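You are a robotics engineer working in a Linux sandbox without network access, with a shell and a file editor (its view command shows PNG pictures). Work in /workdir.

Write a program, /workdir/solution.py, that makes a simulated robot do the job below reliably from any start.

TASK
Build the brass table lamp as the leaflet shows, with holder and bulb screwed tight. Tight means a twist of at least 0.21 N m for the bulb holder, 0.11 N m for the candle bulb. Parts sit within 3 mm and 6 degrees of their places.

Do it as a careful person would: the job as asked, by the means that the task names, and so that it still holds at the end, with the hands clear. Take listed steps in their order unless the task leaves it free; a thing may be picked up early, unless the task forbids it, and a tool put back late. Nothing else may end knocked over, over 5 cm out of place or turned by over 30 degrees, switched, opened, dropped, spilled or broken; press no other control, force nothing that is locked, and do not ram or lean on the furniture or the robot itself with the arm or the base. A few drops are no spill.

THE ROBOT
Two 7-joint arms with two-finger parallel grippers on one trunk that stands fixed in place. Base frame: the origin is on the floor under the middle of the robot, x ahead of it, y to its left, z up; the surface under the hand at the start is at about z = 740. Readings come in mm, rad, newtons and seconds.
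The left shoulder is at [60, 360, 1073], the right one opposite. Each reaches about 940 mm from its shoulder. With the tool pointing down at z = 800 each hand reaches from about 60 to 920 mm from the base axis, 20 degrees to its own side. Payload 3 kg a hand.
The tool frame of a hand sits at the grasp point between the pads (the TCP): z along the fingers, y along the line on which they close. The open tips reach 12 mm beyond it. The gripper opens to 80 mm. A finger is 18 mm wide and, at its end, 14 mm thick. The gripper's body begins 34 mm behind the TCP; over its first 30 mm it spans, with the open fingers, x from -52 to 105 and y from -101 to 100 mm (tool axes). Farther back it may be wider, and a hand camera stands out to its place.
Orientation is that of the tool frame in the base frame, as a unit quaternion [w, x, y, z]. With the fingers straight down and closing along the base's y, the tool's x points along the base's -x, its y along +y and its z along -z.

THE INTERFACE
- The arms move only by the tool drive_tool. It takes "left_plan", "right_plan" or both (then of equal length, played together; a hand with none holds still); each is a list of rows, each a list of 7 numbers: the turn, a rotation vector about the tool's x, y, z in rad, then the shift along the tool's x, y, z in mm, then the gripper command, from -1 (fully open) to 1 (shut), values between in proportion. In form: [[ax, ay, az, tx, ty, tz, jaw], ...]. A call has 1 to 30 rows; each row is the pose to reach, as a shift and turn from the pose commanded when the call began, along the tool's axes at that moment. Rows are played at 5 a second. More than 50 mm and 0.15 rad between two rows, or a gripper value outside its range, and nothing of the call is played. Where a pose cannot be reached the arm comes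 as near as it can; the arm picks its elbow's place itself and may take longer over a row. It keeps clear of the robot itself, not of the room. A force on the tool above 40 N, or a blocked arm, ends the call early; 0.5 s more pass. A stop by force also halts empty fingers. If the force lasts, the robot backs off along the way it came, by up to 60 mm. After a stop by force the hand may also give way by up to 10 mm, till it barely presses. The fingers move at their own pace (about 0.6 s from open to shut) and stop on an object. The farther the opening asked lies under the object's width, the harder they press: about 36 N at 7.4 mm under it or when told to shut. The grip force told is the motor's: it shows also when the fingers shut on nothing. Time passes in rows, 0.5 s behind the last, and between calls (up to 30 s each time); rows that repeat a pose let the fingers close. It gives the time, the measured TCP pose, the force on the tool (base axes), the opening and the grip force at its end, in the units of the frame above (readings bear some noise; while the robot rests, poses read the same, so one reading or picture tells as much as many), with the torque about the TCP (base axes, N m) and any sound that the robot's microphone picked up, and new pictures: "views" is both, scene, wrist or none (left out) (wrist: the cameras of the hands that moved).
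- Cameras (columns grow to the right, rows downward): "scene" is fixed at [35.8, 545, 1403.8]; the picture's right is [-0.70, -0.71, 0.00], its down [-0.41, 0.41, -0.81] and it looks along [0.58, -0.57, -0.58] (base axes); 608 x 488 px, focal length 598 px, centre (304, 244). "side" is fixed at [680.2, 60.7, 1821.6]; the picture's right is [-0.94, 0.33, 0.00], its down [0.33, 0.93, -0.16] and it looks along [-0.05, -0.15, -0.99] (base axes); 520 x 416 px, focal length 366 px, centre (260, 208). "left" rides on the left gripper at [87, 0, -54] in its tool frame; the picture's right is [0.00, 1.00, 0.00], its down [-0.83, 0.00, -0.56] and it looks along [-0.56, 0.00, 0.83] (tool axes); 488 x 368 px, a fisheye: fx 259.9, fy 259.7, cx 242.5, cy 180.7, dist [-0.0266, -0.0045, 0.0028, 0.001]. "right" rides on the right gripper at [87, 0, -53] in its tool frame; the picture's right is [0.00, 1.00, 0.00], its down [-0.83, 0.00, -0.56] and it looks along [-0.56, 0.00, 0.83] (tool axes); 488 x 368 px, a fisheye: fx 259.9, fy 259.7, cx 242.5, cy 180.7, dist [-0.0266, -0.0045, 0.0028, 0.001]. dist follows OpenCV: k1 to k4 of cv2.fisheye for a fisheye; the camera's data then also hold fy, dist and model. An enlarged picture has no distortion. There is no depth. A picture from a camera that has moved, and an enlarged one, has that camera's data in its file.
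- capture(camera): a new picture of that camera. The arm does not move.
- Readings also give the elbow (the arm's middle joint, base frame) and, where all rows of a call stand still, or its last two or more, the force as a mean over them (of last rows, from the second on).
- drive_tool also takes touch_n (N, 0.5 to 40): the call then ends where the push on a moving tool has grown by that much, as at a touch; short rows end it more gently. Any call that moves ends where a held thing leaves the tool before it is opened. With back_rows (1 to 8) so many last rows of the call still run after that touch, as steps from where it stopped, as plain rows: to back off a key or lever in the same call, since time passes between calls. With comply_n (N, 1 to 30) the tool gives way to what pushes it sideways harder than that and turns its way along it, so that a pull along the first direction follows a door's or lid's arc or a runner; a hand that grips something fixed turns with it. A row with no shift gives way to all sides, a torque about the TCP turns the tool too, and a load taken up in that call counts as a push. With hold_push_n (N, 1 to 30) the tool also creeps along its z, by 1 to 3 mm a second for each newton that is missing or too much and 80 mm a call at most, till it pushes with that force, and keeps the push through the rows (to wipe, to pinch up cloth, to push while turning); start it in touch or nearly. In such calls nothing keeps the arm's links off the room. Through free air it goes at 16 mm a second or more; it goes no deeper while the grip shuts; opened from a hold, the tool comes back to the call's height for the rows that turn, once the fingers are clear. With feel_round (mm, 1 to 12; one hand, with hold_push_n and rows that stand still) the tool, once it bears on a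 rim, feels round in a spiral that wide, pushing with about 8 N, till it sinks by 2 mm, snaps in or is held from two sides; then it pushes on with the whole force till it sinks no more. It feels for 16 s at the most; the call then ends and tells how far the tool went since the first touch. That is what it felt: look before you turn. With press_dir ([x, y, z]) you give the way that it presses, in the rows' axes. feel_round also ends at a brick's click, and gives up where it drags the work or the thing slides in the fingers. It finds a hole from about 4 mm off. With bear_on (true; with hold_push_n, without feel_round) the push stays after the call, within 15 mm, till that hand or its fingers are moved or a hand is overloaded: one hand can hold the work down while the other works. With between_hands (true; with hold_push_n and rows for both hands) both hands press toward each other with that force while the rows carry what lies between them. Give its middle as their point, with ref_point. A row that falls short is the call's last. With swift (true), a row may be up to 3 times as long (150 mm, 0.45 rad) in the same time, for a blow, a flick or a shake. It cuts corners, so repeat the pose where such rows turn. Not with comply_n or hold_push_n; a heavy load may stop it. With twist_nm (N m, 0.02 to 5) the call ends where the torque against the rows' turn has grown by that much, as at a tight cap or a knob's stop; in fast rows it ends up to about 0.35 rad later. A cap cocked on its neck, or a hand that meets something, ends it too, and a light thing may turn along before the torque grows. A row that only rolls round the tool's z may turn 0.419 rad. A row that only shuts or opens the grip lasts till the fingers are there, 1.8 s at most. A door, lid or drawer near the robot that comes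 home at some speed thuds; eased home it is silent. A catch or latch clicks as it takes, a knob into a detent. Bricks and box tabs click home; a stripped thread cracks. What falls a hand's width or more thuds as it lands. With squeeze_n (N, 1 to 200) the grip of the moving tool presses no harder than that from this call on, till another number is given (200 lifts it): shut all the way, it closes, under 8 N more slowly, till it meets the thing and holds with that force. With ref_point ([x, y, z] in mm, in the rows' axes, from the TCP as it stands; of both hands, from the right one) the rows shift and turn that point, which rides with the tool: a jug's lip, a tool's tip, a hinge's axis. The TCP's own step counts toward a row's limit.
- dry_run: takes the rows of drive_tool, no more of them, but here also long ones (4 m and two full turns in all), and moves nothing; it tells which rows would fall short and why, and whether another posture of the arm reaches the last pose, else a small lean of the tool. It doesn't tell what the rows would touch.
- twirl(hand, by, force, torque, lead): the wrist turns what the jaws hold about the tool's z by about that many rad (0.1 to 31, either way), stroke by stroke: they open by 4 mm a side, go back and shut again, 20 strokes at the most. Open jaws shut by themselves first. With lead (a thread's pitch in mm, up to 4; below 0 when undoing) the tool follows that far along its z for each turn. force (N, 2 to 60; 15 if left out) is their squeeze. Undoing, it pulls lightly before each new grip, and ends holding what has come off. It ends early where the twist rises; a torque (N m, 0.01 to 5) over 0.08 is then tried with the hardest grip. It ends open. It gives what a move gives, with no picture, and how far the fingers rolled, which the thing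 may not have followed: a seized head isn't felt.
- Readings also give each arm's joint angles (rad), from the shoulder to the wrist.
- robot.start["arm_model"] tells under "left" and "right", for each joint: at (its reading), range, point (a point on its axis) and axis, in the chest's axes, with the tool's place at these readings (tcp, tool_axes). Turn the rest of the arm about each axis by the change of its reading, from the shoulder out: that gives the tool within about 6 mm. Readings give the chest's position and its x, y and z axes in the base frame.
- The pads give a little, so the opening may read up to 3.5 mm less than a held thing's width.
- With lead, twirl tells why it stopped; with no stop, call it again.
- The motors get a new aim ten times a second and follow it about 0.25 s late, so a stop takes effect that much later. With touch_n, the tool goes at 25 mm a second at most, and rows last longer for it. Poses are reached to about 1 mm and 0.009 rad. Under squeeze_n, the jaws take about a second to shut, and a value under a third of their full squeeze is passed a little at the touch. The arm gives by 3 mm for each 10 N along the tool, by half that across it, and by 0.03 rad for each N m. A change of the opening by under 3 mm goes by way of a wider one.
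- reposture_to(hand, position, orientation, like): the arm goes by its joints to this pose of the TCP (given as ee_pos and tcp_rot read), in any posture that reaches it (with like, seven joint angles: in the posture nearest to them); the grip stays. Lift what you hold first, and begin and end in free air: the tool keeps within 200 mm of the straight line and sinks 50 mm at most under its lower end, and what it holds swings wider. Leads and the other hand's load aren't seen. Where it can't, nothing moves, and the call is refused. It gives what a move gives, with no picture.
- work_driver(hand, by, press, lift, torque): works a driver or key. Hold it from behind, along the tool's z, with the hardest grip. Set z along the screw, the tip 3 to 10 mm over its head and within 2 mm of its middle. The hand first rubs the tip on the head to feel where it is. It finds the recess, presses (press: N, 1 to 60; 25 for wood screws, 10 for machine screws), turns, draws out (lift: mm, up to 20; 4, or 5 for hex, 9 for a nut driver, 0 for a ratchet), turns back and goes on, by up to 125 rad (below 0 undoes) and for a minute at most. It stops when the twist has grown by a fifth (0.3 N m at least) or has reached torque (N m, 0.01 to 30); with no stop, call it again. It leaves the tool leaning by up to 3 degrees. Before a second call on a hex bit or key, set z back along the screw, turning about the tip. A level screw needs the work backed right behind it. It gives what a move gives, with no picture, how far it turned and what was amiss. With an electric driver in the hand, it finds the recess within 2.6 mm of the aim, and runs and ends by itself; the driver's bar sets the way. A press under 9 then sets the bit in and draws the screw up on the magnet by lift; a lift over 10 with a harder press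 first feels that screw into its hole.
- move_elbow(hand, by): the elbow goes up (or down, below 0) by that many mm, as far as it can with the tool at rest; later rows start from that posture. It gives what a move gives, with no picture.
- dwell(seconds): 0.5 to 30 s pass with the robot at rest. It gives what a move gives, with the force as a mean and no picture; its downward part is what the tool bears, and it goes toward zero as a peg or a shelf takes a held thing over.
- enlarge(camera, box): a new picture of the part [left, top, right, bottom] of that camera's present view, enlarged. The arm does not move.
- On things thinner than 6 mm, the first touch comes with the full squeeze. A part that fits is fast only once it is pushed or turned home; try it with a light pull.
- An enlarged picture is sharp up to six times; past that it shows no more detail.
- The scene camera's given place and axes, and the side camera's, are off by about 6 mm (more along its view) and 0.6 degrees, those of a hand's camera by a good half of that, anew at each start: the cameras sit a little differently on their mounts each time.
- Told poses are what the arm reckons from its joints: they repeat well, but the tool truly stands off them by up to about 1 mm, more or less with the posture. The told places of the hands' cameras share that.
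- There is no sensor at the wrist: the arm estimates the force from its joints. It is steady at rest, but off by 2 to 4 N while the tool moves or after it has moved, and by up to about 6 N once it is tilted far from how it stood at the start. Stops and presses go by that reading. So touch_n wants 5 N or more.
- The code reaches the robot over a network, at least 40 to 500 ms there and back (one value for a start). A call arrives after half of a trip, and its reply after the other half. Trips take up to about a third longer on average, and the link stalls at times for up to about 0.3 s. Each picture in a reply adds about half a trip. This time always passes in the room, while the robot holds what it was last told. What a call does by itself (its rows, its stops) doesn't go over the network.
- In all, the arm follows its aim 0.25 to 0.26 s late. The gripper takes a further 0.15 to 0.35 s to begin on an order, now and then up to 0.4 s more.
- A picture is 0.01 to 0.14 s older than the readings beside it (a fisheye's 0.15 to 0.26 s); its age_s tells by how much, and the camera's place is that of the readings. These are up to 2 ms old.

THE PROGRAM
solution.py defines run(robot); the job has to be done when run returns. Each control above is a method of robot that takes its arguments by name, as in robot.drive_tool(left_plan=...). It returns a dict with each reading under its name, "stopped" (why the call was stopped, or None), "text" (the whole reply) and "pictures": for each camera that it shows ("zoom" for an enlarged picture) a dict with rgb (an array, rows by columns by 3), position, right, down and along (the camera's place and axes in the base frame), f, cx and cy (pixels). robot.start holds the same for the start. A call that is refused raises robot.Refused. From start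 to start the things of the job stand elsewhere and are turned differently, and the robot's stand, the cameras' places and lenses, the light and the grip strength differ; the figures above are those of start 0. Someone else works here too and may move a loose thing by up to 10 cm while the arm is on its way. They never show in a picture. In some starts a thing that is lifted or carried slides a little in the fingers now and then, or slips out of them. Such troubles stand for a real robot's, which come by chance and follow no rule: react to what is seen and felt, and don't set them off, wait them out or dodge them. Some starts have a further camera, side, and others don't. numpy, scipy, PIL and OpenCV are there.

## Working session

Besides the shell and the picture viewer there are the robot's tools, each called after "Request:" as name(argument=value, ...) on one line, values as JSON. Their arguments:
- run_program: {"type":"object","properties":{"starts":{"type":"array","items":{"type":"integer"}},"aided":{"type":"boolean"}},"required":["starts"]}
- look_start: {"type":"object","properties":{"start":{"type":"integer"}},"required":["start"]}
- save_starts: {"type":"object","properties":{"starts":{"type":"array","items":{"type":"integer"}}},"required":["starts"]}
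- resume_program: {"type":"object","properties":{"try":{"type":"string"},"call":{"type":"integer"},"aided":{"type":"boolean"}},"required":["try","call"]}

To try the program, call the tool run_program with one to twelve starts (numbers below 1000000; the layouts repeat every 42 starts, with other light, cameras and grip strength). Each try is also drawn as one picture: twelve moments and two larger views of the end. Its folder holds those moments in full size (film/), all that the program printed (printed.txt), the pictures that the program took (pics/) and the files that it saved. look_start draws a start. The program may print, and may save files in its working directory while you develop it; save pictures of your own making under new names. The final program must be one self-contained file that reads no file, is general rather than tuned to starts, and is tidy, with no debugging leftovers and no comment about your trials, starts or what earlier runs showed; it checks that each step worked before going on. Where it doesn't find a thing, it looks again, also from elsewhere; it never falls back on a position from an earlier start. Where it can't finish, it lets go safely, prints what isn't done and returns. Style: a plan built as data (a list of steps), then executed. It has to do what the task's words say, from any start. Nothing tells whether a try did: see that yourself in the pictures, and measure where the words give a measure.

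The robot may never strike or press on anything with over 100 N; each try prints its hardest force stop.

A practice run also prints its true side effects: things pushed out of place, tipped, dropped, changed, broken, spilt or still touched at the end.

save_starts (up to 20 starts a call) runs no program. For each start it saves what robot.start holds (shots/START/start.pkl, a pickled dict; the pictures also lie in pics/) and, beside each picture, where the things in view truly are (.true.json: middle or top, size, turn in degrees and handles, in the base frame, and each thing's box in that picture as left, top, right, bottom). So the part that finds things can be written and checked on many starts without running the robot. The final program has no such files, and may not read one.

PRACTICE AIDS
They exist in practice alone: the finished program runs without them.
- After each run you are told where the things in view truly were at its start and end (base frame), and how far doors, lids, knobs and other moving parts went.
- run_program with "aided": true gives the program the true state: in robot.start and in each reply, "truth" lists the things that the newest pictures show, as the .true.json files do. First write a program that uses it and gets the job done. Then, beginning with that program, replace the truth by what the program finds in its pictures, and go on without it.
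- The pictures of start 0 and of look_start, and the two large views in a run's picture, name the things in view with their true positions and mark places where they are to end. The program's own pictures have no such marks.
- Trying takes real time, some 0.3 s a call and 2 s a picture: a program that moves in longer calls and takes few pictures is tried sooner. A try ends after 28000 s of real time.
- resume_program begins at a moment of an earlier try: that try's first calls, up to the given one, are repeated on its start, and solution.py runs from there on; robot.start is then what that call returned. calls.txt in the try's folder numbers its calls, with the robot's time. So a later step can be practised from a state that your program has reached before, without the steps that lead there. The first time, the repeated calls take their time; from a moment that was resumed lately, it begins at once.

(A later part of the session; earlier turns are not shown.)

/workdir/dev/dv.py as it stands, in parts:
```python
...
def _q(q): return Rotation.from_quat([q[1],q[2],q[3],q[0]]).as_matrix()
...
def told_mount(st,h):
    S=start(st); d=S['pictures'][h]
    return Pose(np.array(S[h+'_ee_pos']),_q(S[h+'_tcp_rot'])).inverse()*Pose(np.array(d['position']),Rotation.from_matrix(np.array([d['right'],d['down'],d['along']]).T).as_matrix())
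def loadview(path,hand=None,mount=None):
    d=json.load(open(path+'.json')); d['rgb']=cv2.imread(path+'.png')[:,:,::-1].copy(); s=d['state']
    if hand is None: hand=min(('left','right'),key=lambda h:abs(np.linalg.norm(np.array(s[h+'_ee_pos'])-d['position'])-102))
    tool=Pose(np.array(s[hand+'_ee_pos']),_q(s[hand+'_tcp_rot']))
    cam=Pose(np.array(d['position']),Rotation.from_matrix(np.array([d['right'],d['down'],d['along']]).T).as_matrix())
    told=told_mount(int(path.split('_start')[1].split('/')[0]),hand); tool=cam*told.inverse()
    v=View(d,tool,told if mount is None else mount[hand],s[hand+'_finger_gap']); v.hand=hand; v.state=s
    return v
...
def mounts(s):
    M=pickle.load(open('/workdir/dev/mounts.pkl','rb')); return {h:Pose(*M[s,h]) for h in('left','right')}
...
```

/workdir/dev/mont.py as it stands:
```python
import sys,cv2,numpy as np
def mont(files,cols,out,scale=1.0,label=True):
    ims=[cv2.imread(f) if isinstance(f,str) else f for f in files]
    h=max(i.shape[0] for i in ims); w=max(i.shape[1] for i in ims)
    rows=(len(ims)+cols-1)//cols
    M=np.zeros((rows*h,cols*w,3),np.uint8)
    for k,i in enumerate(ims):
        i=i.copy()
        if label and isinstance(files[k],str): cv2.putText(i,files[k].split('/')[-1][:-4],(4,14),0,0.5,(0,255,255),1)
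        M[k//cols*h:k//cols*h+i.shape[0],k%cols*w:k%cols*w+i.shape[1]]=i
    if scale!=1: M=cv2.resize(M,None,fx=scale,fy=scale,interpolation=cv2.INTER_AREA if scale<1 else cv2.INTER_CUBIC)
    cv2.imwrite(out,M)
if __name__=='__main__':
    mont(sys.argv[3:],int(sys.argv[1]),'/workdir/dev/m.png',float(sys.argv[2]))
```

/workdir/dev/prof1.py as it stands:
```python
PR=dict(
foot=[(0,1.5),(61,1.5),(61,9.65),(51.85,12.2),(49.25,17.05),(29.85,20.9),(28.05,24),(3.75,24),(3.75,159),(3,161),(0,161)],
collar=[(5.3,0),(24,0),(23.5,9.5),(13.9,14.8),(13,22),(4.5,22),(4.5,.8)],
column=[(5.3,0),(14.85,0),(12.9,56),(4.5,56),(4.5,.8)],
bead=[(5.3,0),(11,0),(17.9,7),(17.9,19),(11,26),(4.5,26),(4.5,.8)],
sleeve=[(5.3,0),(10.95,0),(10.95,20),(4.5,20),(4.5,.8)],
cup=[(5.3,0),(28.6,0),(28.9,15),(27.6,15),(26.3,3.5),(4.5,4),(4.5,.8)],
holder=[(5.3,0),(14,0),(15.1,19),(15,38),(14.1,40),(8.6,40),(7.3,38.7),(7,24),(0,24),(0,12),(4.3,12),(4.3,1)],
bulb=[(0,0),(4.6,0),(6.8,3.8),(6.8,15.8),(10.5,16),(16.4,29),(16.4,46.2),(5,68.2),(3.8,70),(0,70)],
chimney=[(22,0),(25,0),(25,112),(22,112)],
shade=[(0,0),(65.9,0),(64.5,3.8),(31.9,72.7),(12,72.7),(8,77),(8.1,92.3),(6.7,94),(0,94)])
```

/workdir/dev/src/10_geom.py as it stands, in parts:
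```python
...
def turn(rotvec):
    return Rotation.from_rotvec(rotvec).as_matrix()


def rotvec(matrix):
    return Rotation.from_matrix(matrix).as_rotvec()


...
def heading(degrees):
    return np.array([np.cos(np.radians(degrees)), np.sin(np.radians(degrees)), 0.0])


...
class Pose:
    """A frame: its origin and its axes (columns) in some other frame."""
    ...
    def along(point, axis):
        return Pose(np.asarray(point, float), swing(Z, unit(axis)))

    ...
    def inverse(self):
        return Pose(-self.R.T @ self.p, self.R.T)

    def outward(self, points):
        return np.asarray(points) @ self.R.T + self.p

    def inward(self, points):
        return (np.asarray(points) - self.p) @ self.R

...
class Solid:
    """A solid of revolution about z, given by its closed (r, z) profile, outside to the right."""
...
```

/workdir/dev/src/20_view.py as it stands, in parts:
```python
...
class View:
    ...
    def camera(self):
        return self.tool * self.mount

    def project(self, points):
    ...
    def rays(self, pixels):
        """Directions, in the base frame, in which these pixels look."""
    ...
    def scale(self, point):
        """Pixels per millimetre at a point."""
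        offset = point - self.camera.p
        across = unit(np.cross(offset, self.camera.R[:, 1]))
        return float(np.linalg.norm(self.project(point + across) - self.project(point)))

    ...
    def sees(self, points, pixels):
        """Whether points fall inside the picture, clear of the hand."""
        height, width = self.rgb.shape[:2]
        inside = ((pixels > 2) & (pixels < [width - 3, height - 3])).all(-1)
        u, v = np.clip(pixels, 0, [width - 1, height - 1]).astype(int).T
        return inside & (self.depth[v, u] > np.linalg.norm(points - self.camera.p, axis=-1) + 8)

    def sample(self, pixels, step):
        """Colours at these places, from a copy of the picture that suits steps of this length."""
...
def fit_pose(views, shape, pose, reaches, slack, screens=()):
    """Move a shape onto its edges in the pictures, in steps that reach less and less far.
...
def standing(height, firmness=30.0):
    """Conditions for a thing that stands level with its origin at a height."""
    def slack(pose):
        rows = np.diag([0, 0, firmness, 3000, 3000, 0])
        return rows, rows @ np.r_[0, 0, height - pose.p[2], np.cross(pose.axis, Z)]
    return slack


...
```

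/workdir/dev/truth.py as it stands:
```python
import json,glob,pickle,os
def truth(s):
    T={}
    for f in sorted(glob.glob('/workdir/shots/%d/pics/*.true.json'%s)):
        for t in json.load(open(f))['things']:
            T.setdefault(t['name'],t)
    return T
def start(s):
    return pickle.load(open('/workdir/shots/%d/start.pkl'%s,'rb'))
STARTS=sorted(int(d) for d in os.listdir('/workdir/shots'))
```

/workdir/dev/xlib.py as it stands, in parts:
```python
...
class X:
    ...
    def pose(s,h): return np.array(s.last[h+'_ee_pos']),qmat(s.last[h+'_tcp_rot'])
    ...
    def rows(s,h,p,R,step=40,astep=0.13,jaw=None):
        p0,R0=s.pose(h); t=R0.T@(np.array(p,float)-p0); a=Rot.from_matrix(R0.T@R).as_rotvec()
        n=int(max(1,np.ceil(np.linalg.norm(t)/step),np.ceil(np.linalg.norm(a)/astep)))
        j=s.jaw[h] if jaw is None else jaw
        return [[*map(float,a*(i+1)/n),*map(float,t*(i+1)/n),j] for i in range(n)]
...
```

Request:
run_program(starts=[2], aided=true)

```text
start 2: the program ran to its end; ended at 33 s after 42 calls; force stops 0; side effects: none; picture: runs/015_start2/film.png
truly, at the start (base frame, mm): lamp foot middle [680.0, 18.0, 821.0], turned 154.0 degrees; lamp collar middle [492.0, 219.0, 751.0], turned 60.0 degrees; fluted column middle [720.0, 267.0, 753.0], turned -91.0 degrees; china bead middle [613.0, 349.0, 753.0], turned 5.0 degrees; wooden sleeve middle [429.0, -15.0, 750.0], turned -92.0 degrees; brass cup middle [538.0, -37.0, 747.0], turned 83.0 degrees; glass chimney middle [461.0, 52.0, 796.0], turned -61.0 degrees; pleated shade middle [693.0, -342.0, 796.0], turned -3.0 degrees; bulb holder middle [768.0, -82.0, 755.0], turned -31.0 degrees; candle bulb middle [572.0, -379.0, 775.0], turned -101.0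 degrees; parts board middle [629.0, -225.0, 754.0], turned -88.0 degrees; peg board middle [600.0, 200.0, 751.0], turned -90.0 degrees
truly, at the end (base frame, mm): lamp foot middle [680.0, 18.0, 821.0], turned 154.0 degrees; lamp collar middle [492.0, 219.0, 751.0], turned 60.0 degrees; fluted column middle [720.0, 267.0, 753.0], turned -91.0 degrees; china bead middle [613.0, 349.0, 753.0], turned 5.0 degrees; wooden sleeve middle [429.0, -15.0, 750.0], turned -92.0 degrees; brass cup middle [538.0, -37.0, 747.0], turned 83.0 degrees; glass chimney middle [461.0, 52.0, 796.0], turned -61.0 degrees; pleated shade middle [693.0, -342.0, 796.0], turned -3.0 degrees; bulb holder middle [768.0, -82.0, 755.0], turned -31.0 degrees; candle bulb middle [572.0, -379.0, 775.0], turned -101.0 degrees; leaflet middle [944.0, 57.0, 873.0], turned -95.0 degrees; peg board middle [600.0, 200.0, 751.0], turned -90.0 degrees; parts board middle [629.0, -225.0, 754.0], turned -88.0 degrees
move right [ 400 -420 1100] err [-0.4  0.3 -0.1] [ 0.11 -0.23  0.  ] F [0.2, -0.1, -1.8] t 2.2 
move left [680.  18. 960.] err [-0.6 -0.1  1.3] [ 0.11  0.23 -0.11] F [-0.4, -0.1, -0.1] t 4.4 
dict_keys(['stopped', 'text', '2.19 times; it has an f, cx and cy of its own', 'truth', 'pictures'])
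```

```bash
cd /workdir/dev; cat > t8.py <<'EOF'
from dv import *
from prof1 import PR
S=Solid(PR['foot']); cmd=np.array(json.load(open('../runs/015_start2/cmd.json')))
D=np.diag([-1,1,-1.]); rows=[]
for i in range(10):
    for t in 'ab':
        v=loadview('../runs/015_start2/m%d_%s'%(i,t),'left')
        p=fit_pose([v],S,fit_pose([v],S,Pose.along([680,18,740],Z),[8,6,4,3,2,1.5,1,1],standing(740,.1)).pose,[1,.7,.5,.4,.3,.3],free).pose
        l=(v.camera.inverse()*p); st=Pose(np.array(v.state['left_ee_pos']),_q(v.state['left_tcp_rot'])) if 0 else None
        import dv
        st=Pose(np.array(v.state['left_ee_pos']),dv._q(v.state['left_tcp_rot'])); cm=Pose(np.array([680,18,960])+D@cmd[i],D)
        ws=[(T*v.mount*l).outward(Z*15) for T in(v.tool,st,cm)]; rows.append(np.concatenate(ws))
        print(i,t,'cam-cmd',v.tool.p-cm.p,'read-cmd',st.p-cm.p,'foot by cam/read/cmd',rows[-1]-rows[0])
print(np.std(rows,0))
EOF
python3 t8.py
```

```text
0 a cam-cmd [-0.92 -0.05  0.37] read-cmd [-0.5  0.   0.3] foot by cam/read/cmd [0. 0. 0. 0. 0. 0. 0. 0. 0.]
0 b cam-cmd [-0.91 -0.05  0.38] read-cmd [-0.4  0.   0.4] foot by cam/read/cmd [ 0.01 -0.01 -0.04  0.07 -0.    0.05 -0.03 -0.   -0.05]
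1 a cam-cmd [-0.51  0.26  1.16] read-cmd [-0.3   0.32  1.18] foot by cam/read/cmd [-0.07 -0.26 -0.02 -0.31 -0.2   0.06 -0.51 -0.53 -0.82]
1 b cam-cmd [-0.41  0.23  0.17] read-cmd [-0.4   0.22  0.08] foot by cam/read/cmd [ 0.36  0.1  -0.   -0.11  0.05 -0.02 -0.21 -0.18  0.19]
2 a cam-cmd [-0.41  0.23  0.17] read-cmd [-0.4   0.22  0.08] foot by cam/read/cmd [ 0.33  0.1  -0.11 -0.14  0.05 -0.13 -0.24 -0.18  0.08]
2 b cam-cmd [-0.41  0.23  0.17] read-cmd [-0.4   0.22  0.08] foot by cam/read/cmd [ 0.33  0.1  -0.05 -0.14  0.03 -0.07 -0.24 -0.19  0.14]
3 a cam-cmd [-0.19 -0.28  0.8 ] read-cmd [ 0.11 -0.37  0.79] foot by cam/read/cmd [ 0.48  0.03  0.3   0.27 -0.08  0.36 -0.34  0.3  -0.13]
3 b cam-cmd [-0.29 -0.28  0.49] read-cmd [ 0.01 -0.37  0.49] foot by cam/read/cmd [ 0.31  0.01 -0.06  0.12 -0.12  0.01 -0.39  0.25 -0.19]
4 a cam-cmd [-0.67 -0.25  0.24] read-cmd [-0.66  0.2   0.15] foot by cam/read/cmd [0.77 0.28 0.03 0.27 0.74 0.01 0.51 0.49 0.13]
4 b cam-cmd [-0.66 -0.22  0.26] read-cmd [-0.66  0.1   0.25] foot by cam/read/cmd [ 0.58 -0.21 -0.02  0.08  0.05  0.06  0.28 -0.07  0.08]
5 a cam-cmd [-0.48 -0.76  0.2 ] read-cmd [-0.27 -0.64  0.32] foot by cam/read/cmd [ 0.23 -0.24 -0.04 -0.   -0.14  0.15 -0.2   0.46  0.1 ]
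5 b cam-cmd [-0.47 -0.66  0.31] read-cmd [-0.27 -0.64  0.42] foot by cam/read/cmd [ 0.19 -0.16 -0.11 -0.07 -0.14  0.07 -0.27  0.47 -0.08]
6 a cam-cmd [-0.47 -0.66  0.31] read-cmd [-0.27 -0.64  0.52] foot by cam/read/cmd [ 0.19 -0.15 -0.16 -0.07 -0.15  0.12 -0.27  0.46 -0.13]
6 b cam-cmd [-0.47 -0.65  0.31] read-cmd [-0.27 -0.54  0.52] foot by cam/read/cmd [ 0.2  -0.15 -0.16 -0.07 -0.05  0.12 -0.26  0.46 -0.13]
7 a cam-cmd [0.33 0.26 0.4 ] read-cmd [0.53 0.16 0.4 ] foot by cam/read/cmd [ 0.35  0.05 -0.01  0.06 -0.03  0.07 -0.94 -0.22 -0.07]
7 b cam-cmd [0.33 0.26 0.4 ] read-cmd [0.53 0.26 0.4 ] foot by cam/read/cmd [ 0.34  0.04  0.01  0.05  0.06  0.08 -0.94 -0.23 -0.05]
8 a cam-cmd [ 0.15 -0.18  0.59] read-cmd [ 0.26 -0.4   0.81] foot by cam/read/cmd [ 0.37  0.02 -0.08  0.04 -0.24  0.21 -0.67  0.14 -0.31]
8 b cam-cmd [ 0.16 -0.19  0.5 ] read-cmd [ 0.26 -0.4   0.71] foot by cam/read/cmd [ 0.38  0.06 -0.09  0.01 -0.19  0.19 -0.7   0.19 -0.23]
9 a cam-cmd [-0.31  0.45  0.47] read-cmd [-0.01  0.45  0.47] foot by cam/read/cmd [ 0.28 -0.09 -0.    0.1  -0.15  0.07 -0.34 -0.61 -0.11]
9 b cam-cmd [-0.31  0.45  0.47] read-cmd [-0.01  0.45  0.37] foot by cam/read/cmd [ 0.32 -0.09  0.02  0.13 -0.15  0.   -0.31 -0.61 -0.08]
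[0.19 0.13 0.09 0.13 0.2  0.11 0.34 0.36 0.21]
```

```bash
cd /workdir/dev; cat > t9.py <<'EOF'
from dv import *
import dv
for s,h in ((2,'right'),(20,'right'),(18,'left')):
  print(s,h,told_mount(s,h).p)
  for n in ['c%d_%s'%(i,h) for i in range(6)]+['s%d_%s'%(i,h) for i in range(4)]:
    v=loadview('../runs/013_start%d/%s'%(s,n),h); st=Pose(np.array(v.state[h+'_ee_pos']),dv._q(v.state[h+'_tcp_rot']))
    print(n,'base d',v.tool.p-st.p,'rot',np.degrees(rotvec(v.tool.R@st.R.T)),'mount',(st.inverse()*v.camera).p)
for s in range(6): print([told_mount(s,h).p for h in('left','right')],[np.degrees(rotvec(told_mount(s,h).R)) for h in('left','right')])
EOF
python3 t9.py
```

```text
2 right [ 86.7   0.9 -51.8]
c0_right base d [-0.88 -0.03  0.46] rot [-0.01 -0.01  0.08] mount [ 87.36   0.18 -52.24]
c1_right base d [ 0.05 -0.11  0.08] rot [-0.01  0.11 -0.13] mount [ 86.65   0.93 -52.02]
c2_right base d [ 0.56 -0.16  0.1 ] rot [-0.05  0.02 -0.02] mount [ 86.48   0.39 -51.99]
c3_right base d [ 0.6  -0.36 -0.46] rot [-0.1   0.08 -0.05] mount [ 86.99   0.31 -51.62]
c4_right base d [0.29 1.43 0.01] rot [-0.04  0.06  0.1 ] mount [ 85.6   -0.29 -51.83]
c5_right base d [-0.72  1.61  0.25] rot [-0.06  0.08 -0.  ] mount [ 86.35  -0.85 -51.91]
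s0_right base d [ 0.48 -0.09  0.  ] rot [-0.1   0.05 -0.06] mount [ 86.2    1.02 -52.05]
s1_right base d [ 0.42 -0.13  0.02] rot [0.06 0.03 0.02] mount [ 86.29   0.67 -52.01]
s2_right base d [0.2  0.07 0.2 ] rot [ 0.02  0.03 -0.01] mount [ 86.5    0.96 -52.09]
s3_right base d [-0.   -0.04 -0.19] rot [-0.02  0.07 -0.03] mount [ 86.61   0.92 -51.71]
20 right [ 87.1  -0.9 -52.4]
c0_right base d [ 1.   -0.33 -0.05] rot [ 0.14 -0.11  0.02] mount [ 86.12  -0.7  -52.36]
c1_right base d [-0.08  0.04 -0.05] rot [-0.12  0.03 -0.17] mount [ 87.04  -0.49 -52.51]
c2_right base d [-0.12 -0.18 -0.42] rot [-0.33 -0.04 -0.03] mount [ 86.88  -0.6  -52.4 ]
c3_right base d [-1.05 -1.12 -0.14] rot [-0.11  0.08 -0.11] mount [ 88.24   0.11 -52.9 ]
c4_right base d [-1.26 -0.51 -0.67] rot [-0.14  0.01 -0.08] mount [ 86.8    0.49 -51.9 ]
c5_right base d [-0.13 -1.96 -0.24] rot [-0.03 -0.22 -0.15] mount [ 86.44   1.19 -52.49]
s0_right base d [ 0.78  0.04 -0.27] rot [ 0.03  0.   -0.11] mount [ 86.28  -0.77 -52.41]
s1_right base d [ 0.76  0.36 -0.32] rot [ 0.05 -0.02 -0.04] mount [ 86.29  -0.55 -52.33]
s2_right base d [ 0.66  0.05 -0.4 ] rot [ 0.01  0.06 -0.09] mount [ 86.33  -0.74 -52.22]
s3_right base d [ 0.76  0.28 -0.3 ] rot [ 0.04 -0.   -0.06] mount [ 86.3   -0.58 -52.23]
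18 left [ 86.6  -0.1 -53.5]
c0_left base d [-0.49 -0.78 -0.38] rot [ 0.04  0.01 -0.21] mount [ 87.5   -0.1  -53.08]
c1_left base d [0.18 0.12 0.11] rot [ 0.05 -0.09  0.01] mount [ 86.57   0.01 -53.56]
c2_left base d [-0.15 -0.25  0.23] rot [-0.01 -0.12 -0.03] mount [ 86.55  -0.44 -53.71]
c3_left base d [0.13 0.03 0.13] rot [ 0.09 -0.02  0.1 ] mount [ 86.49  -0.15 -53.75]
c4_left base d [ 0.47 -0.94 -0.08] rot [-0.13  0.11  0.11] mount [ 86.17   0.64 -53.17]
c5_left base d [ 0.07 -0.62 -0.26] rot [-0.11  0.14  0.08] mount [ 86.88   0.25 -53.07]
s0_left base d [ 0.14 -0.   -0.07] rot [ 0.1  -0.04  0.01] mount [ 86.48  -0.24 -53.43]
s1_left base d [ 0.37 -0.03 -0.05] rot [ 0.05 -0.   -0.04] mount [ 86.23  -0.16 -53.58]
s2_left base d [ 0.02 -0.16 -0.02] rot [ 0.04 -0.07 -0.03] mount [ 86.64  -0.28 -53.39]
s3_left base d [ 0.02  0.01 -0.23] rot [-0.07 -0.09 -0.08] mount [ 86.62   0.1  -53.14]
[array([ 86.49,   0.19, -53.57]), array([ 86. ,   0.1, -52.5])] [array([-26.78, -26.7 ,  87.11]), array([-26.81, -26.84,  87.03])]
[array([ 86.4,   0. , -53.4]), array([ 85.79,  -0.27, -52.57])] [array([-26.92, -26.8 ,  87.08]), array([-26.78, -26.82,  87.  ])]
[array([ 86.51,   0.03, -53.43]), array([ 86.7,   0.9, -51.8])] [array([-26.73, -26.83,  87.03]), array([-26.76, -26.82,  87.06])]
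[array([ 86.5 ,   0.01, -53.5 ]), array([ 86.6,   0.7, -52.8])] [array([-26.64, -26.89,  87.12]), array([-26.73, -26.88,  87.09])]
[array([ 86.6,  -0.1, -53.3]), array([ 87.2,  -0.7, -52.5])] [array([-26.85, -26.81,  87.05]), array([-26.86, -26.78,  87.07])]
[array([ 86.6,  -0.2, -53.6]), array([ 87.4 ,  -0.07, -52.37])] [array([-26.85, -26.85,  86.98]), array([-26.81, -26.83,  86.96])]
```

```bash
cd /workdir/dev; sed -i 's/; tool=cam\*told.inverse()//' dv.py; python3 t6.py 1.0 | cut -c1-150; python3 t6.py 0.996 | tail -9 | cut -c1-160
```

```text
2 left [-0.52  1.16 -0.49] [-0.29  0.01  0.14] [-1.03  0.01  0.06] [0.4  0.28 0.7 ] [ 0.44 -0.71 -0.3   1.15  0.53 -0.74]
2 right [ 4.02  1.19 -6.5 ] [-0.08 -0.24  0.1 ] [-0.2   0.2   0.11] [0.31 0.45 0.75] [ 0.4  -0.78 -0.49  1.48  0.35 -0.31]
13 left [ 2.32 -3.2  -2.55] [-0.08 -0.07 -0.2 ] [-0.28 -0.24  0.12] [0.64 0.31 0.76] [ 0.48  0.47 -0.35  1.42 -0.43 -0.88]
13 right [ 1.14  1.97 -2.86] [-0.08 -0.16  0.08] [-0.37  1.28 -0.01] [0.46 0.72 0.38] [-0.45  0.04  0.22  0.51 -0.56  0.2 ]
18 left [-3.46 -1.34 -1.65] [-0.28 -0.27 -0.07] [-0.23 -0.27 -0.02] [0.37 0.27 0.52] [-0.28  0.62 -0.28  0.67 -0.06 -0.77]
18 right [-2.84 -2.72  4.14] [-0.32  0.18 -0.02] [-0.43  0.1   0.02] [0.39 0.34 0.43] [-0.14 -0.11 -0.55  0.73  0.44 -0.24]
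20 left [0.12 3.57 0.18] [-0.07 -0.19 -0.18] [-0.35 -0.51  0.02] [0.3  0.3  0.48] [ 0.21 -0.2  -0.61  0.95 -0.07 -0.17]
20 right [ 5.53  1.77 -6.77] [-0.05  0.06 -0.04] [-0.28  0.75 -0.01] [0.5  0.75 0.82] [ 0.45  0.06 -0.08  1.34 -0.49 -1.33]
collar mean [-0.01  0.73 -0.01] sd [0.75 0.48 1.45] tilt [0.37 0.19 0.28 0.43] single dz [-0.73  0.35 -0.55 -1.04 -0.37 -0.39 -0.06 -0.2 ]
column mean [-0.07  0.2   0.32] sd [0.25 0.71 1.14] tilt [-0.04  0.28  0.22  0.05] single dz [ 0.6   0.11  2.37  1.33 -0.   -1.03 -0.22  0.01]
bead mean [-0.1   0.04 -0.07] sd [0.25 0.41 0.34] tilt [ 0.07  0.12  0.12 -0.02] single dz [-0.12 -0.67 -0.58  0.48 -0.6  -1.25  1.2   0.58]
sleeve mean [ 0.18  0.88 -0.23] sd [0.5  0.7  0.22] tilt [0.11 0.08 0.09 0.16] single dz [ 0.89  1.02  0.92  0.71  0.27  0.75  0.75 -0.5 ]
cup mean [0.28 0.85 0.97] sd [0.22 0.45 0.76] tilt [ 0.24 -0.32  0.57  0.38] single dz [1.4  1.82 1.6  0.48 1.04 0.52 1.55 1.06]
holder mean [ 0.24  0.5  -0.74] sd [0.21 0.55 0.67] tilt [-0.11  1.55  1.14  1.02] single dz [-0.13 -0.92 -0.48  0.48  0.5  -0.51  0.07 -0.67]
bulb mean [ 0.61  0.35 -0.81] sd [0.64 0.39 1.22] tilt [0.06 0.87 0.33 0.15] single dz [-0.73 -0.14 -0.54 -0.71  0.77  0.46  0.65  0.4 ]
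chimney mean [ 0.14  0.36 -0.02] sd [0.69 0.72 0.23] tilt [0.1  0.34 0.09 0.15] single dz [-0.11 -0.2   0.18  0.52 -0.12 -0.9  -0.21 -0.75]
shade mean [0.03 0.27 0.33] sd [0.49 0.37 0.5 ] tilt [ 0.1   0.38 -0.51 -0.11] single dz [ 1.31  0.27  0.35 -0.03  0.45  0.79 -0.19 -0.32]
collar mean [-0.03  0.74 -0.  ] sd [0.75 0.48 1.45] tilt [0.37 0.18 0.24 0.43] single dz [-0.67  0.34 -0.42 -1.07 -0.13 -0.45 -0.01 -0.23]
column mean [-0.06  0.21  0.26] sd [0.27 0.72 1.15] tilt [-0.04  0.26  0.25  0.08] single dz [ 0.62  0.12  2.25  1.29 -0.18 -1.2  -0.22  0.02]
bead mean [-0.11  0.05 -0.07] sd [0.27 0.41 0.39] tilt [ 0.06  0.12  0.12 -0.02] single dz [-0.19 -0.61 -0.6   0.4  -0.73 -1.37  1.21  0.6 ]
sleeve mean [ 0.17  0.89 -0.24] sd [0.5  0.71 0.2 ] tilt [0.11 0.06 0.08 0.17] single dz [ 0.92  1.01  0.89  0.67  0.1   0.57  0.8  -0.28]
cup mean [0.28 0.84 0.95] sd [0.23 0.45 0.8 ] tilt [ 0.2  -0.33  0.49  0.37] single dz [1.35 1.82 1.57 0.45 0.89 0.36 1.47 1.04]
holder mean [ 0.23  0.5  -0.78] sd [0.2  0.55 0.68] tilt [-0.12  1.62  1.16  1.03] single dz [-0.11 -1.05 -0.55  0.4   0.35 -0.39  0.03 -0.67]
bulb mean [ 0.62  0.35 -0.89] sd [0.65 0.39 1.24] tilt [0.04 0.89 0.3  0.14] single dz [-0.77 -0.22 -0.64 -0.77  0.67  0.31  0.67  0.32]
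chimney mean [ 0.17  0.38 -0.16] sd [0.69 0.72 0.25] tilt [0.08 0.33 0.12 0.12] single dz [-0.34 -0.4   0.03  0.36 -0.12 -1.   -0.35 -0.9 ]
shade mean [0.06 0.27 0.23] sd [0.5  0.37 0.51] tilt [ 0.11  0.35 -0.49 -0.1 ] single dz [ 1.24  0.22  0.24 -0.17  0.39  0.73 -0.27 -0.44]
```

```bash
cd /workdir/dev; python3 mont.py 4 1 ../runs/014_start22/s?_left.png ../runs/014_start22/s?_right.png ../runs/014_start36/s{1,2}_*.png ../runs/014_start9/s{1,2}_*.png
```

```text
(no output)
```

View /workdir/dev/m.png

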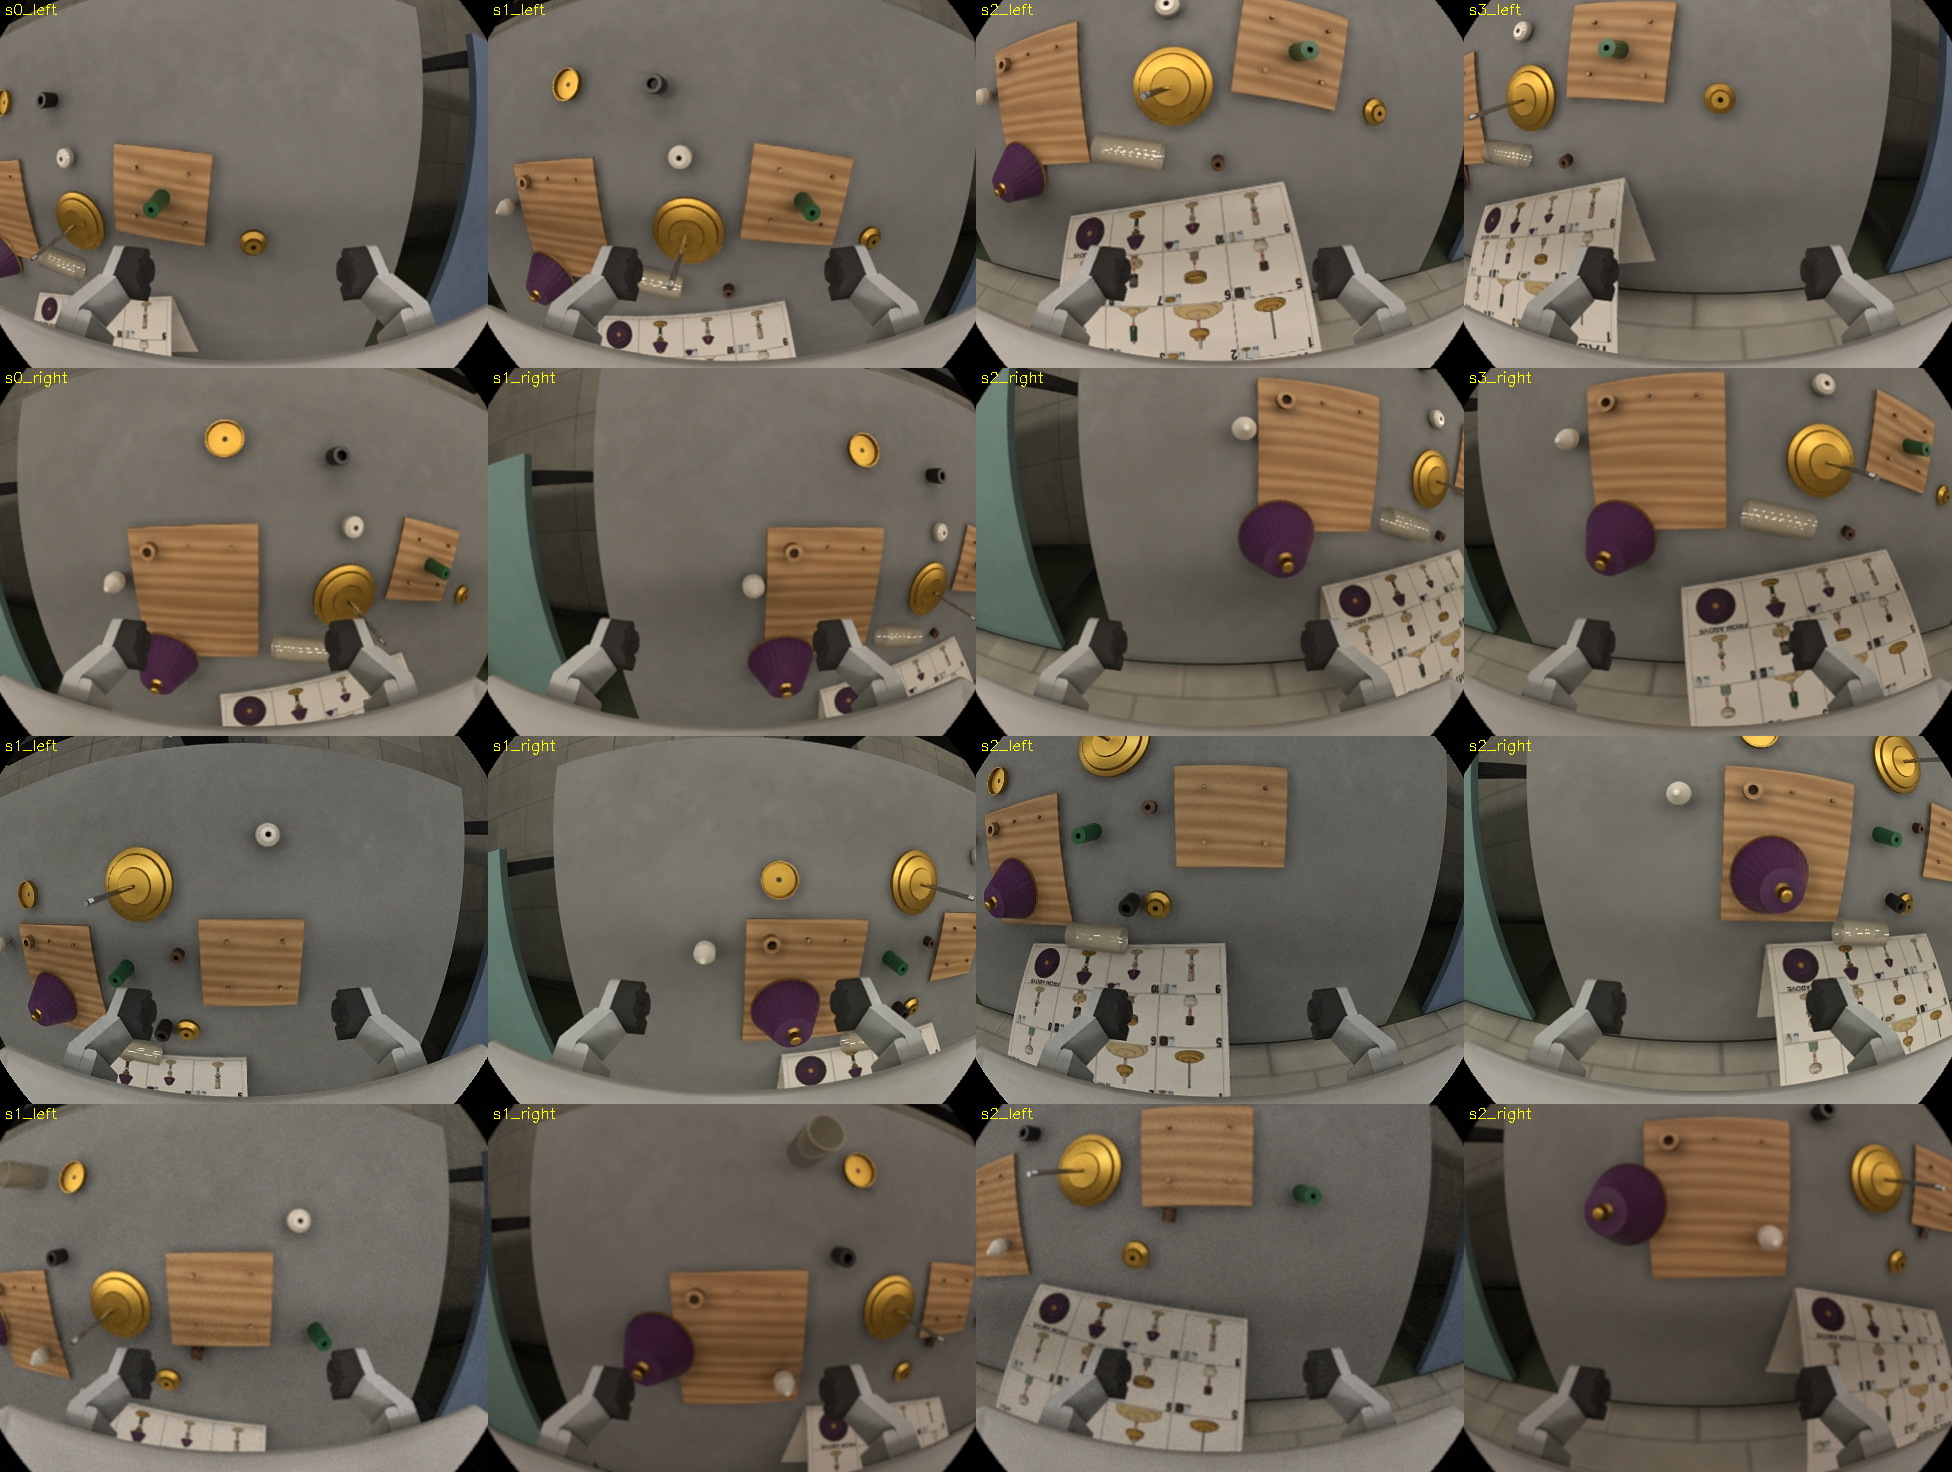

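```bash
cd /workdir/dev; cat >> dv.py <<'EOF'
SURV={int(d.split('start')[1]):d for d in sorted(glob.glob('/workdir/runs/01[34]_start*'))}
def survey_views(s,pre='s'):
    M=mounts(s) if s in(2,13,18,20) else None
    return [loadview('%s/%s%d_%s'%(SURV[s],pre,i,h),h,M) for i in range(4) for h in('left','right')]
EOF
cat > t10.py <<'EOF'
from dv import *
ims=[]
for s in (2,13,18,20):
    vs=survey_views(s,'z')+survey_views(s); T=truth(s)
    for n,z in (('parts board',750),('parts board',768),('peg board',750),('peg board',762)):
        t=T[n]; P=Pose(np.array([*t['centre'][:2],z]),turn(Z*np.radians(t['yaw']+90)))
        u,v=np.meshgrid(np.arange(-140,140,.6),np.arange(-140,140,.6)); pts=P.outward(np.stack([v,u,0*u],-1))
        best=max(vs,key=lambda w:w.sees(pts[::20,::20].reshape(-1,3),w.project(pts[::20,::20].reshape(-1,3))).mean()+w.scale(P.p)*.2)
        im=np.ascontiguousarray(best.sample(best.project(pts),1)[:,:,::-1].astype(np.uint8))
        for k in range(-120,121,20):
            i=int((k+140)/.6)
            for j in range(-120,121,20): cv2.circle(im,(i,int((j+140)/.6)),1,(255,0,0) if k*j else (0,0,255),-1)
        ims.append(im)
mont(ims,4,'m.png')
EOF
python3 t10.py
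```

```text
(no output)
```

View /workdir/dev/m.png

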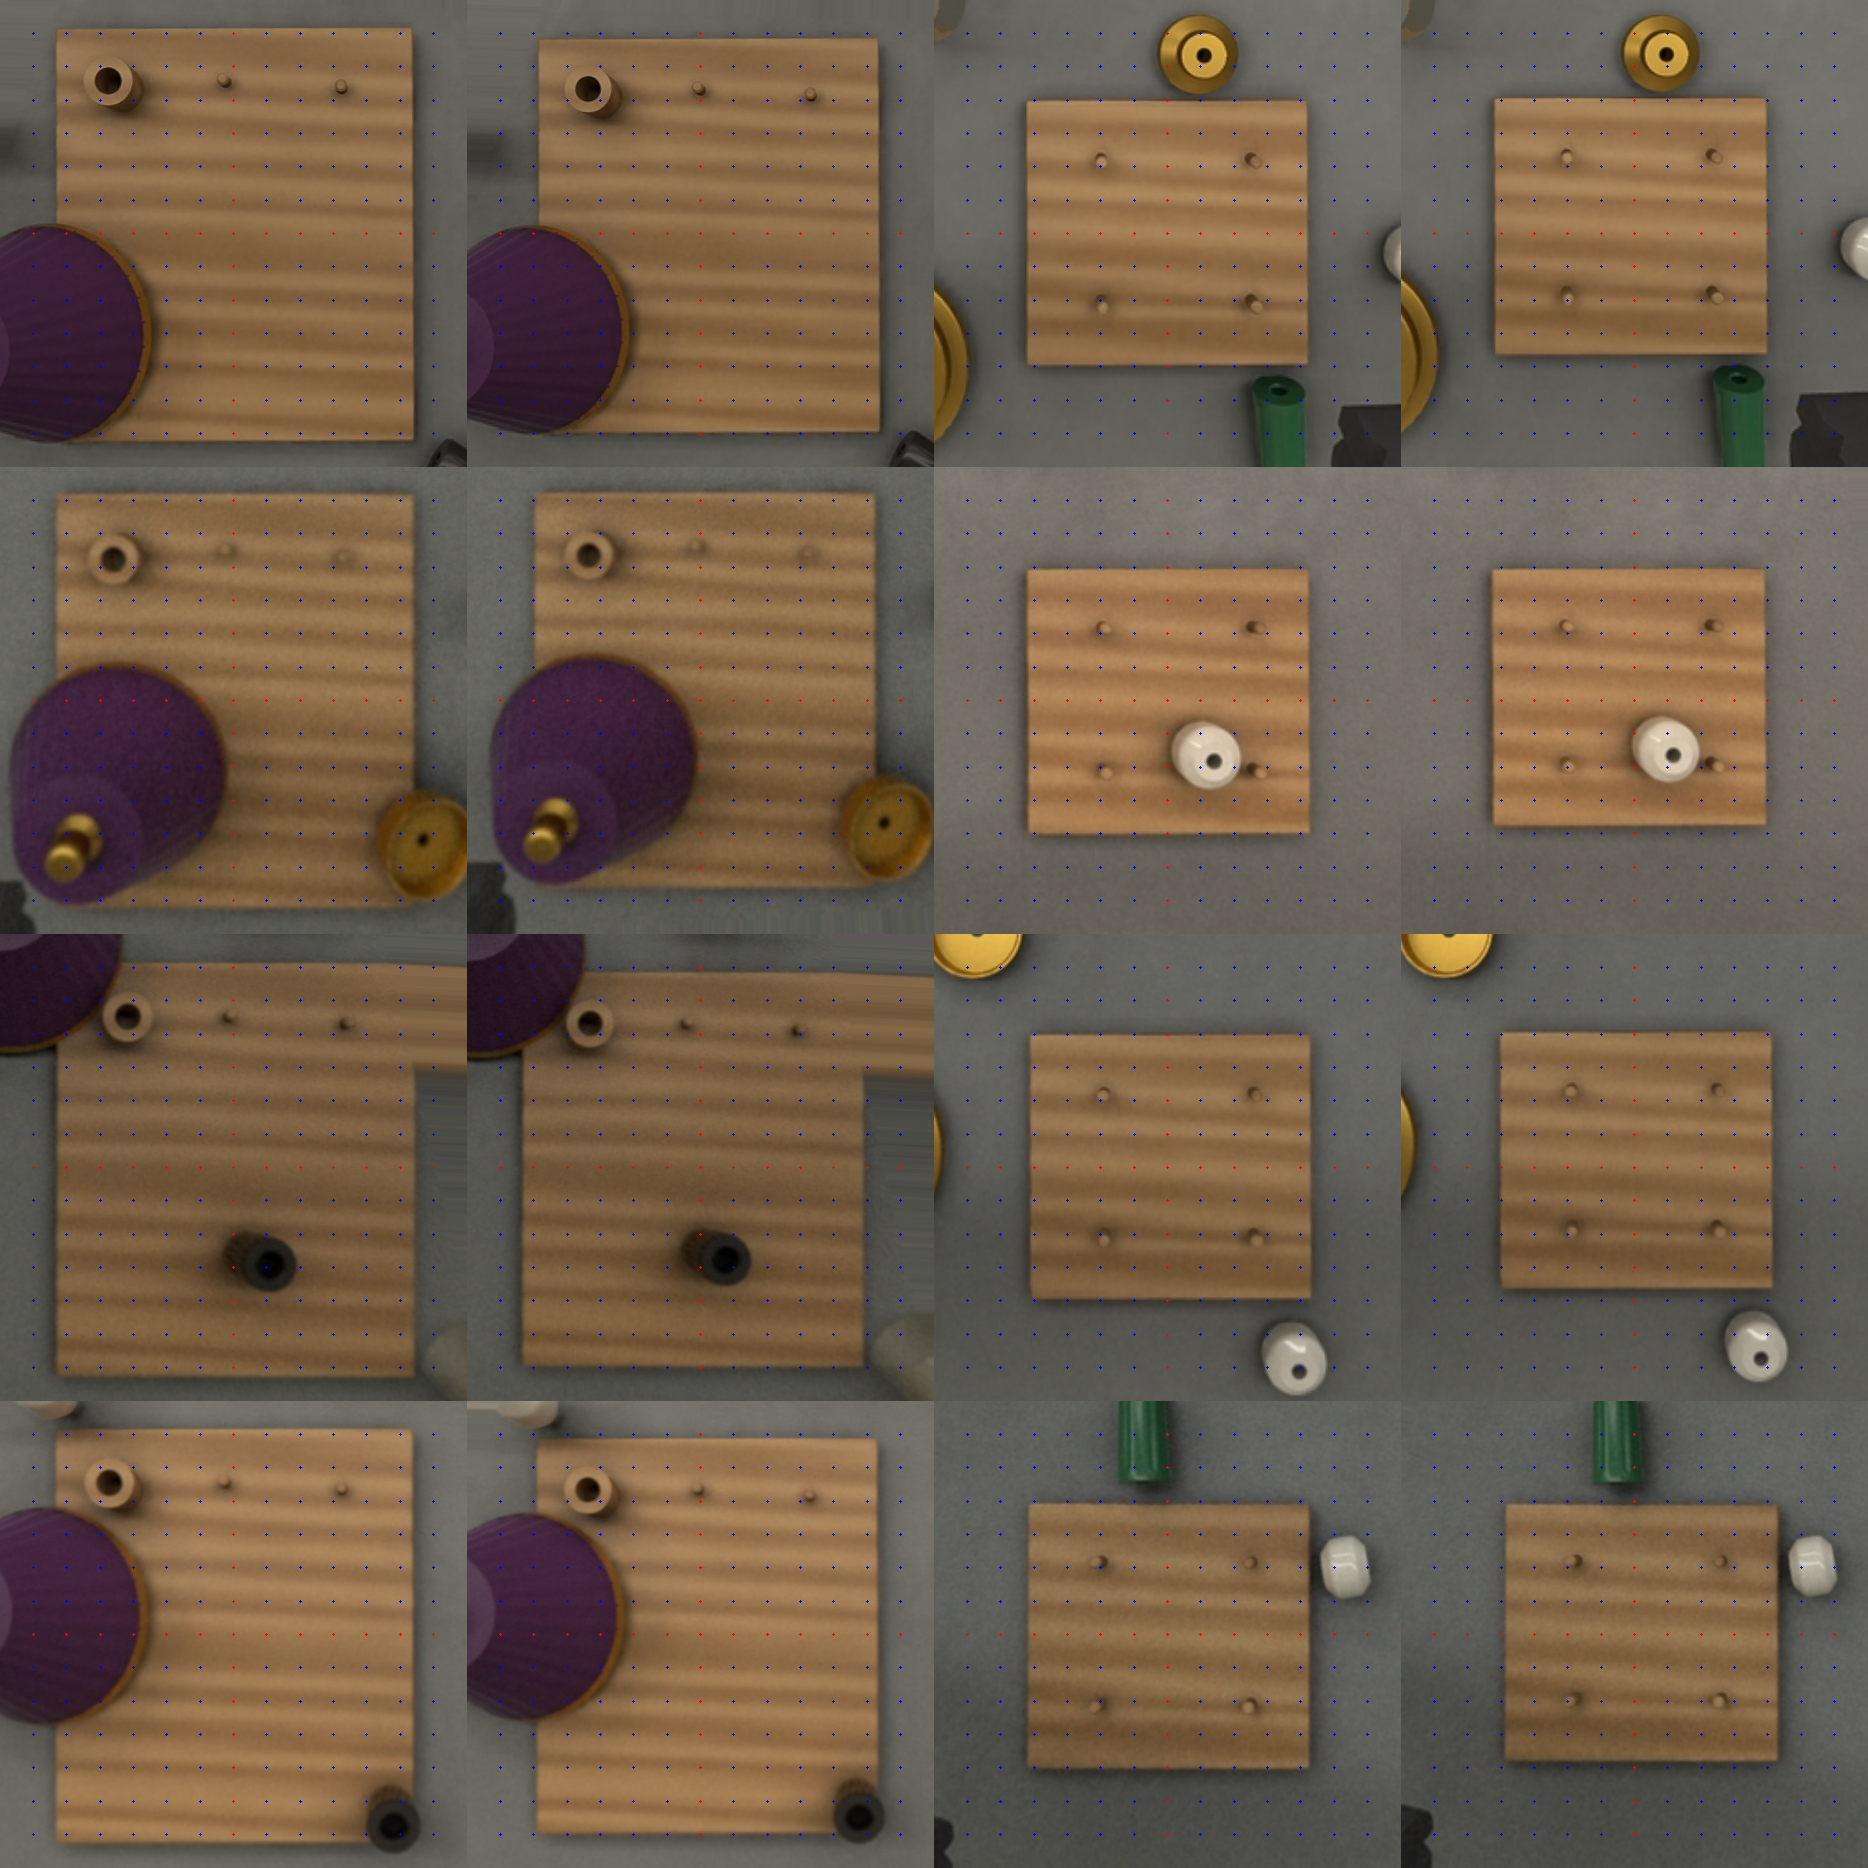

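```bash
cd /workdir/dev; sed -i 's/^cup=.*/cup=[(5.3,0),(28.7,0),(29,15),(27.7,15),(26.4,3.5),(4.5,4),(4.5,.8)],/; s/^sleeve=.*/sleeve=[(5.3,0),(11,0),(11,20),(4.5,20),(4.5,.8)],/; s/^holder=.*/holder=[(5.3,0),(13.6,0),(14.4,1.5),(14.6,17),(15.1,19),(15,38),(14.1,40),(8.6,40),(7.3,38.7),(7,24),(0,24),(0,12),(4.3,12),(4.3,1)],/' prof1.py
cat > gt.py <<'EOF'
from dv import *
from prof1 import PR
S={n:Solid(p) for n,p in PR.items()}; GT={}
for s in SURV:
    vs=survey_views(s); T={k.split()[-1]:v for k,v in truth(s).items()}; GT[s]={}
    for n in S:
        if n not in T: print('missing',s,n); continue
        t=T[n]; c=np.array(t['centre']); best=None
        for a in (range(0,360,20) if t['tilt']>2 else [0]):
            ax=turn(heading(a)*np.radians(t['tilt']))@Z; p=Pose.along(c-ax*S[n].height/2,ax)
            f=fit_pose(vs,S[n],p,[3,3,2,2,1.5],lambda q:(np.diag([1,1,1,300,300,300.]),np.r_[c-q.outward(S[n].middle),300*np.cross(q.axis,ax)])) if t['tilt']>2 else Fit(p,1)
            if best is None or f.score>best.score: best=f
        GT[s][n]=(best.pose.p,best.pose.R)
pickle.dump(GT,open('gt.pkl','wb'))
EOF
time python3 gt.py
cat > t11.py <<'EOF'
from dv import *
from prof1 import PR
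import matplotlib; matplotlib.use('Agg'); import matplotlib.pyplot as plt
S={n:Solid(p) for n,p in PR.items()}; GT=pickle.load(open('gt.pkl','rb')); C={}
for s in SURV:
    vs=survey_views(s); TT=truth(s); W={}
    for h in('left','right'):
        g=np.stack(np.meshgrid(np.arange(250,800,10.),np.arange(-500,500,10.),[740]),-1).reshape(-1,3); cs=[]
        for v in vs:
            if v.hand==h: uv=v.project(g); cs.append(v.sample(uv[v.sees(g,uv)][None],1)[0])
        W[h]=np.median(np.vstack(cs),0)
    print(s,W)
    for v in vs:
        L=np.log((cv2.GaussianBlur(v.levels[0],(0,0),.8)+4)/(W[v.hand]+4)); Fe=np.stack([L[...,0]-L[...,1],L[...,2]-L[...,1],L[...,1]],-1)
        lab=np.full(L.shape[:2],-1,np.int32); names=['table','wood','paper']+list(S)
        def poly(pts,k): cv2.fillConvexPoly(lab,cv2.convexHull(v.project(pts).astype(np.int32)),k)
        r=v.rays(np.stack(np.indices(lab.shape)[::-1],-1)+.5); P=v.camera.p+r*((740-v.camera.p[2])/r[...,2:])
        lab[(r[...,2]<0)&(P[...,0]>250)&(P[...,0]<900)&(abs(P[...,1])<560)]=0
        P=v.camera.p+r*((750-v.camera.p[2])/r[...,2:])
        for b in('parts board','peg board'):
            t=TT[b]; q=Pose(np.array(t['centre']),turn(Z*np.radians(t['yaw']))).inward(P); lab[(abs(q[...,0])<t['size'][0]/2)&(abs(q[...,1])<t['size'][1]/2)]=1
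        lab[(P[...,0]>730)&(lab==0)&(abs(P[...,1])<450)]=-1
        for n in sorted(GT[s],key=lambda n:-np.linalg.norm(GT[s][n][0]-v.camera.p)):
            pts=Pose(*GT[s][n]).outward(S[n].corners)
            if n=='foot': poly(pts[pts[:,2]<770],names.index(n))
            else: poly(pts,names.index(n))
        lab[np.isfinite(v.depth)]=-1
        for k,n in enumerate(names):
            m=cv2.erode((lab==k).astype(np.uint8),np.ones((7,7) if k<3 else (5,5)))>0
            C.setdefault(n,[]).append(Fe[m])
pickle.dump(C,open('/tmp/C.pkl','wb'))
fig,ax=plt.subplots(1,3,figsize=(19,9))
for n,col in dict(table='gray',wood='tan',foot='gold',collar='orange',cup='yellow',column='g',bead='c',bulb='b',sleeve='brown',holder='k',chimney='r',shade='m').items():
    a=np.vstack(C[n]); print(n,np.percentile(a,[10,50,90],axis=0).T.round(2).tolist()); a=a[np.random.choice(len(a),1500)]
    ax[0].plot(a[:,0],a[:,1],'.',ms=2,c=col); ax[1].plot(a[:,1],a[:,2],'.',ms=2,c=col); ax[2].plot(a[:,0],a[:,2],'.',ms=2,c=col)
plt.tight_layout(); plt.savefig('m.png')
EOF
python3 t11.py
```

```text
real	0m37.992s
user	1m14.747s
sys	0m0.191s
Traceback (most recent call last):
  File "/workdir/dev/t11.py", line 3, in <module>
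    import matplotlib; matplotlib.use('Agg'); import matplotlib.pyplot as plt
    ^^^^^^^^^^^^^^^^^
ModuleNotFoundError: No module named 'matplotlib'
```

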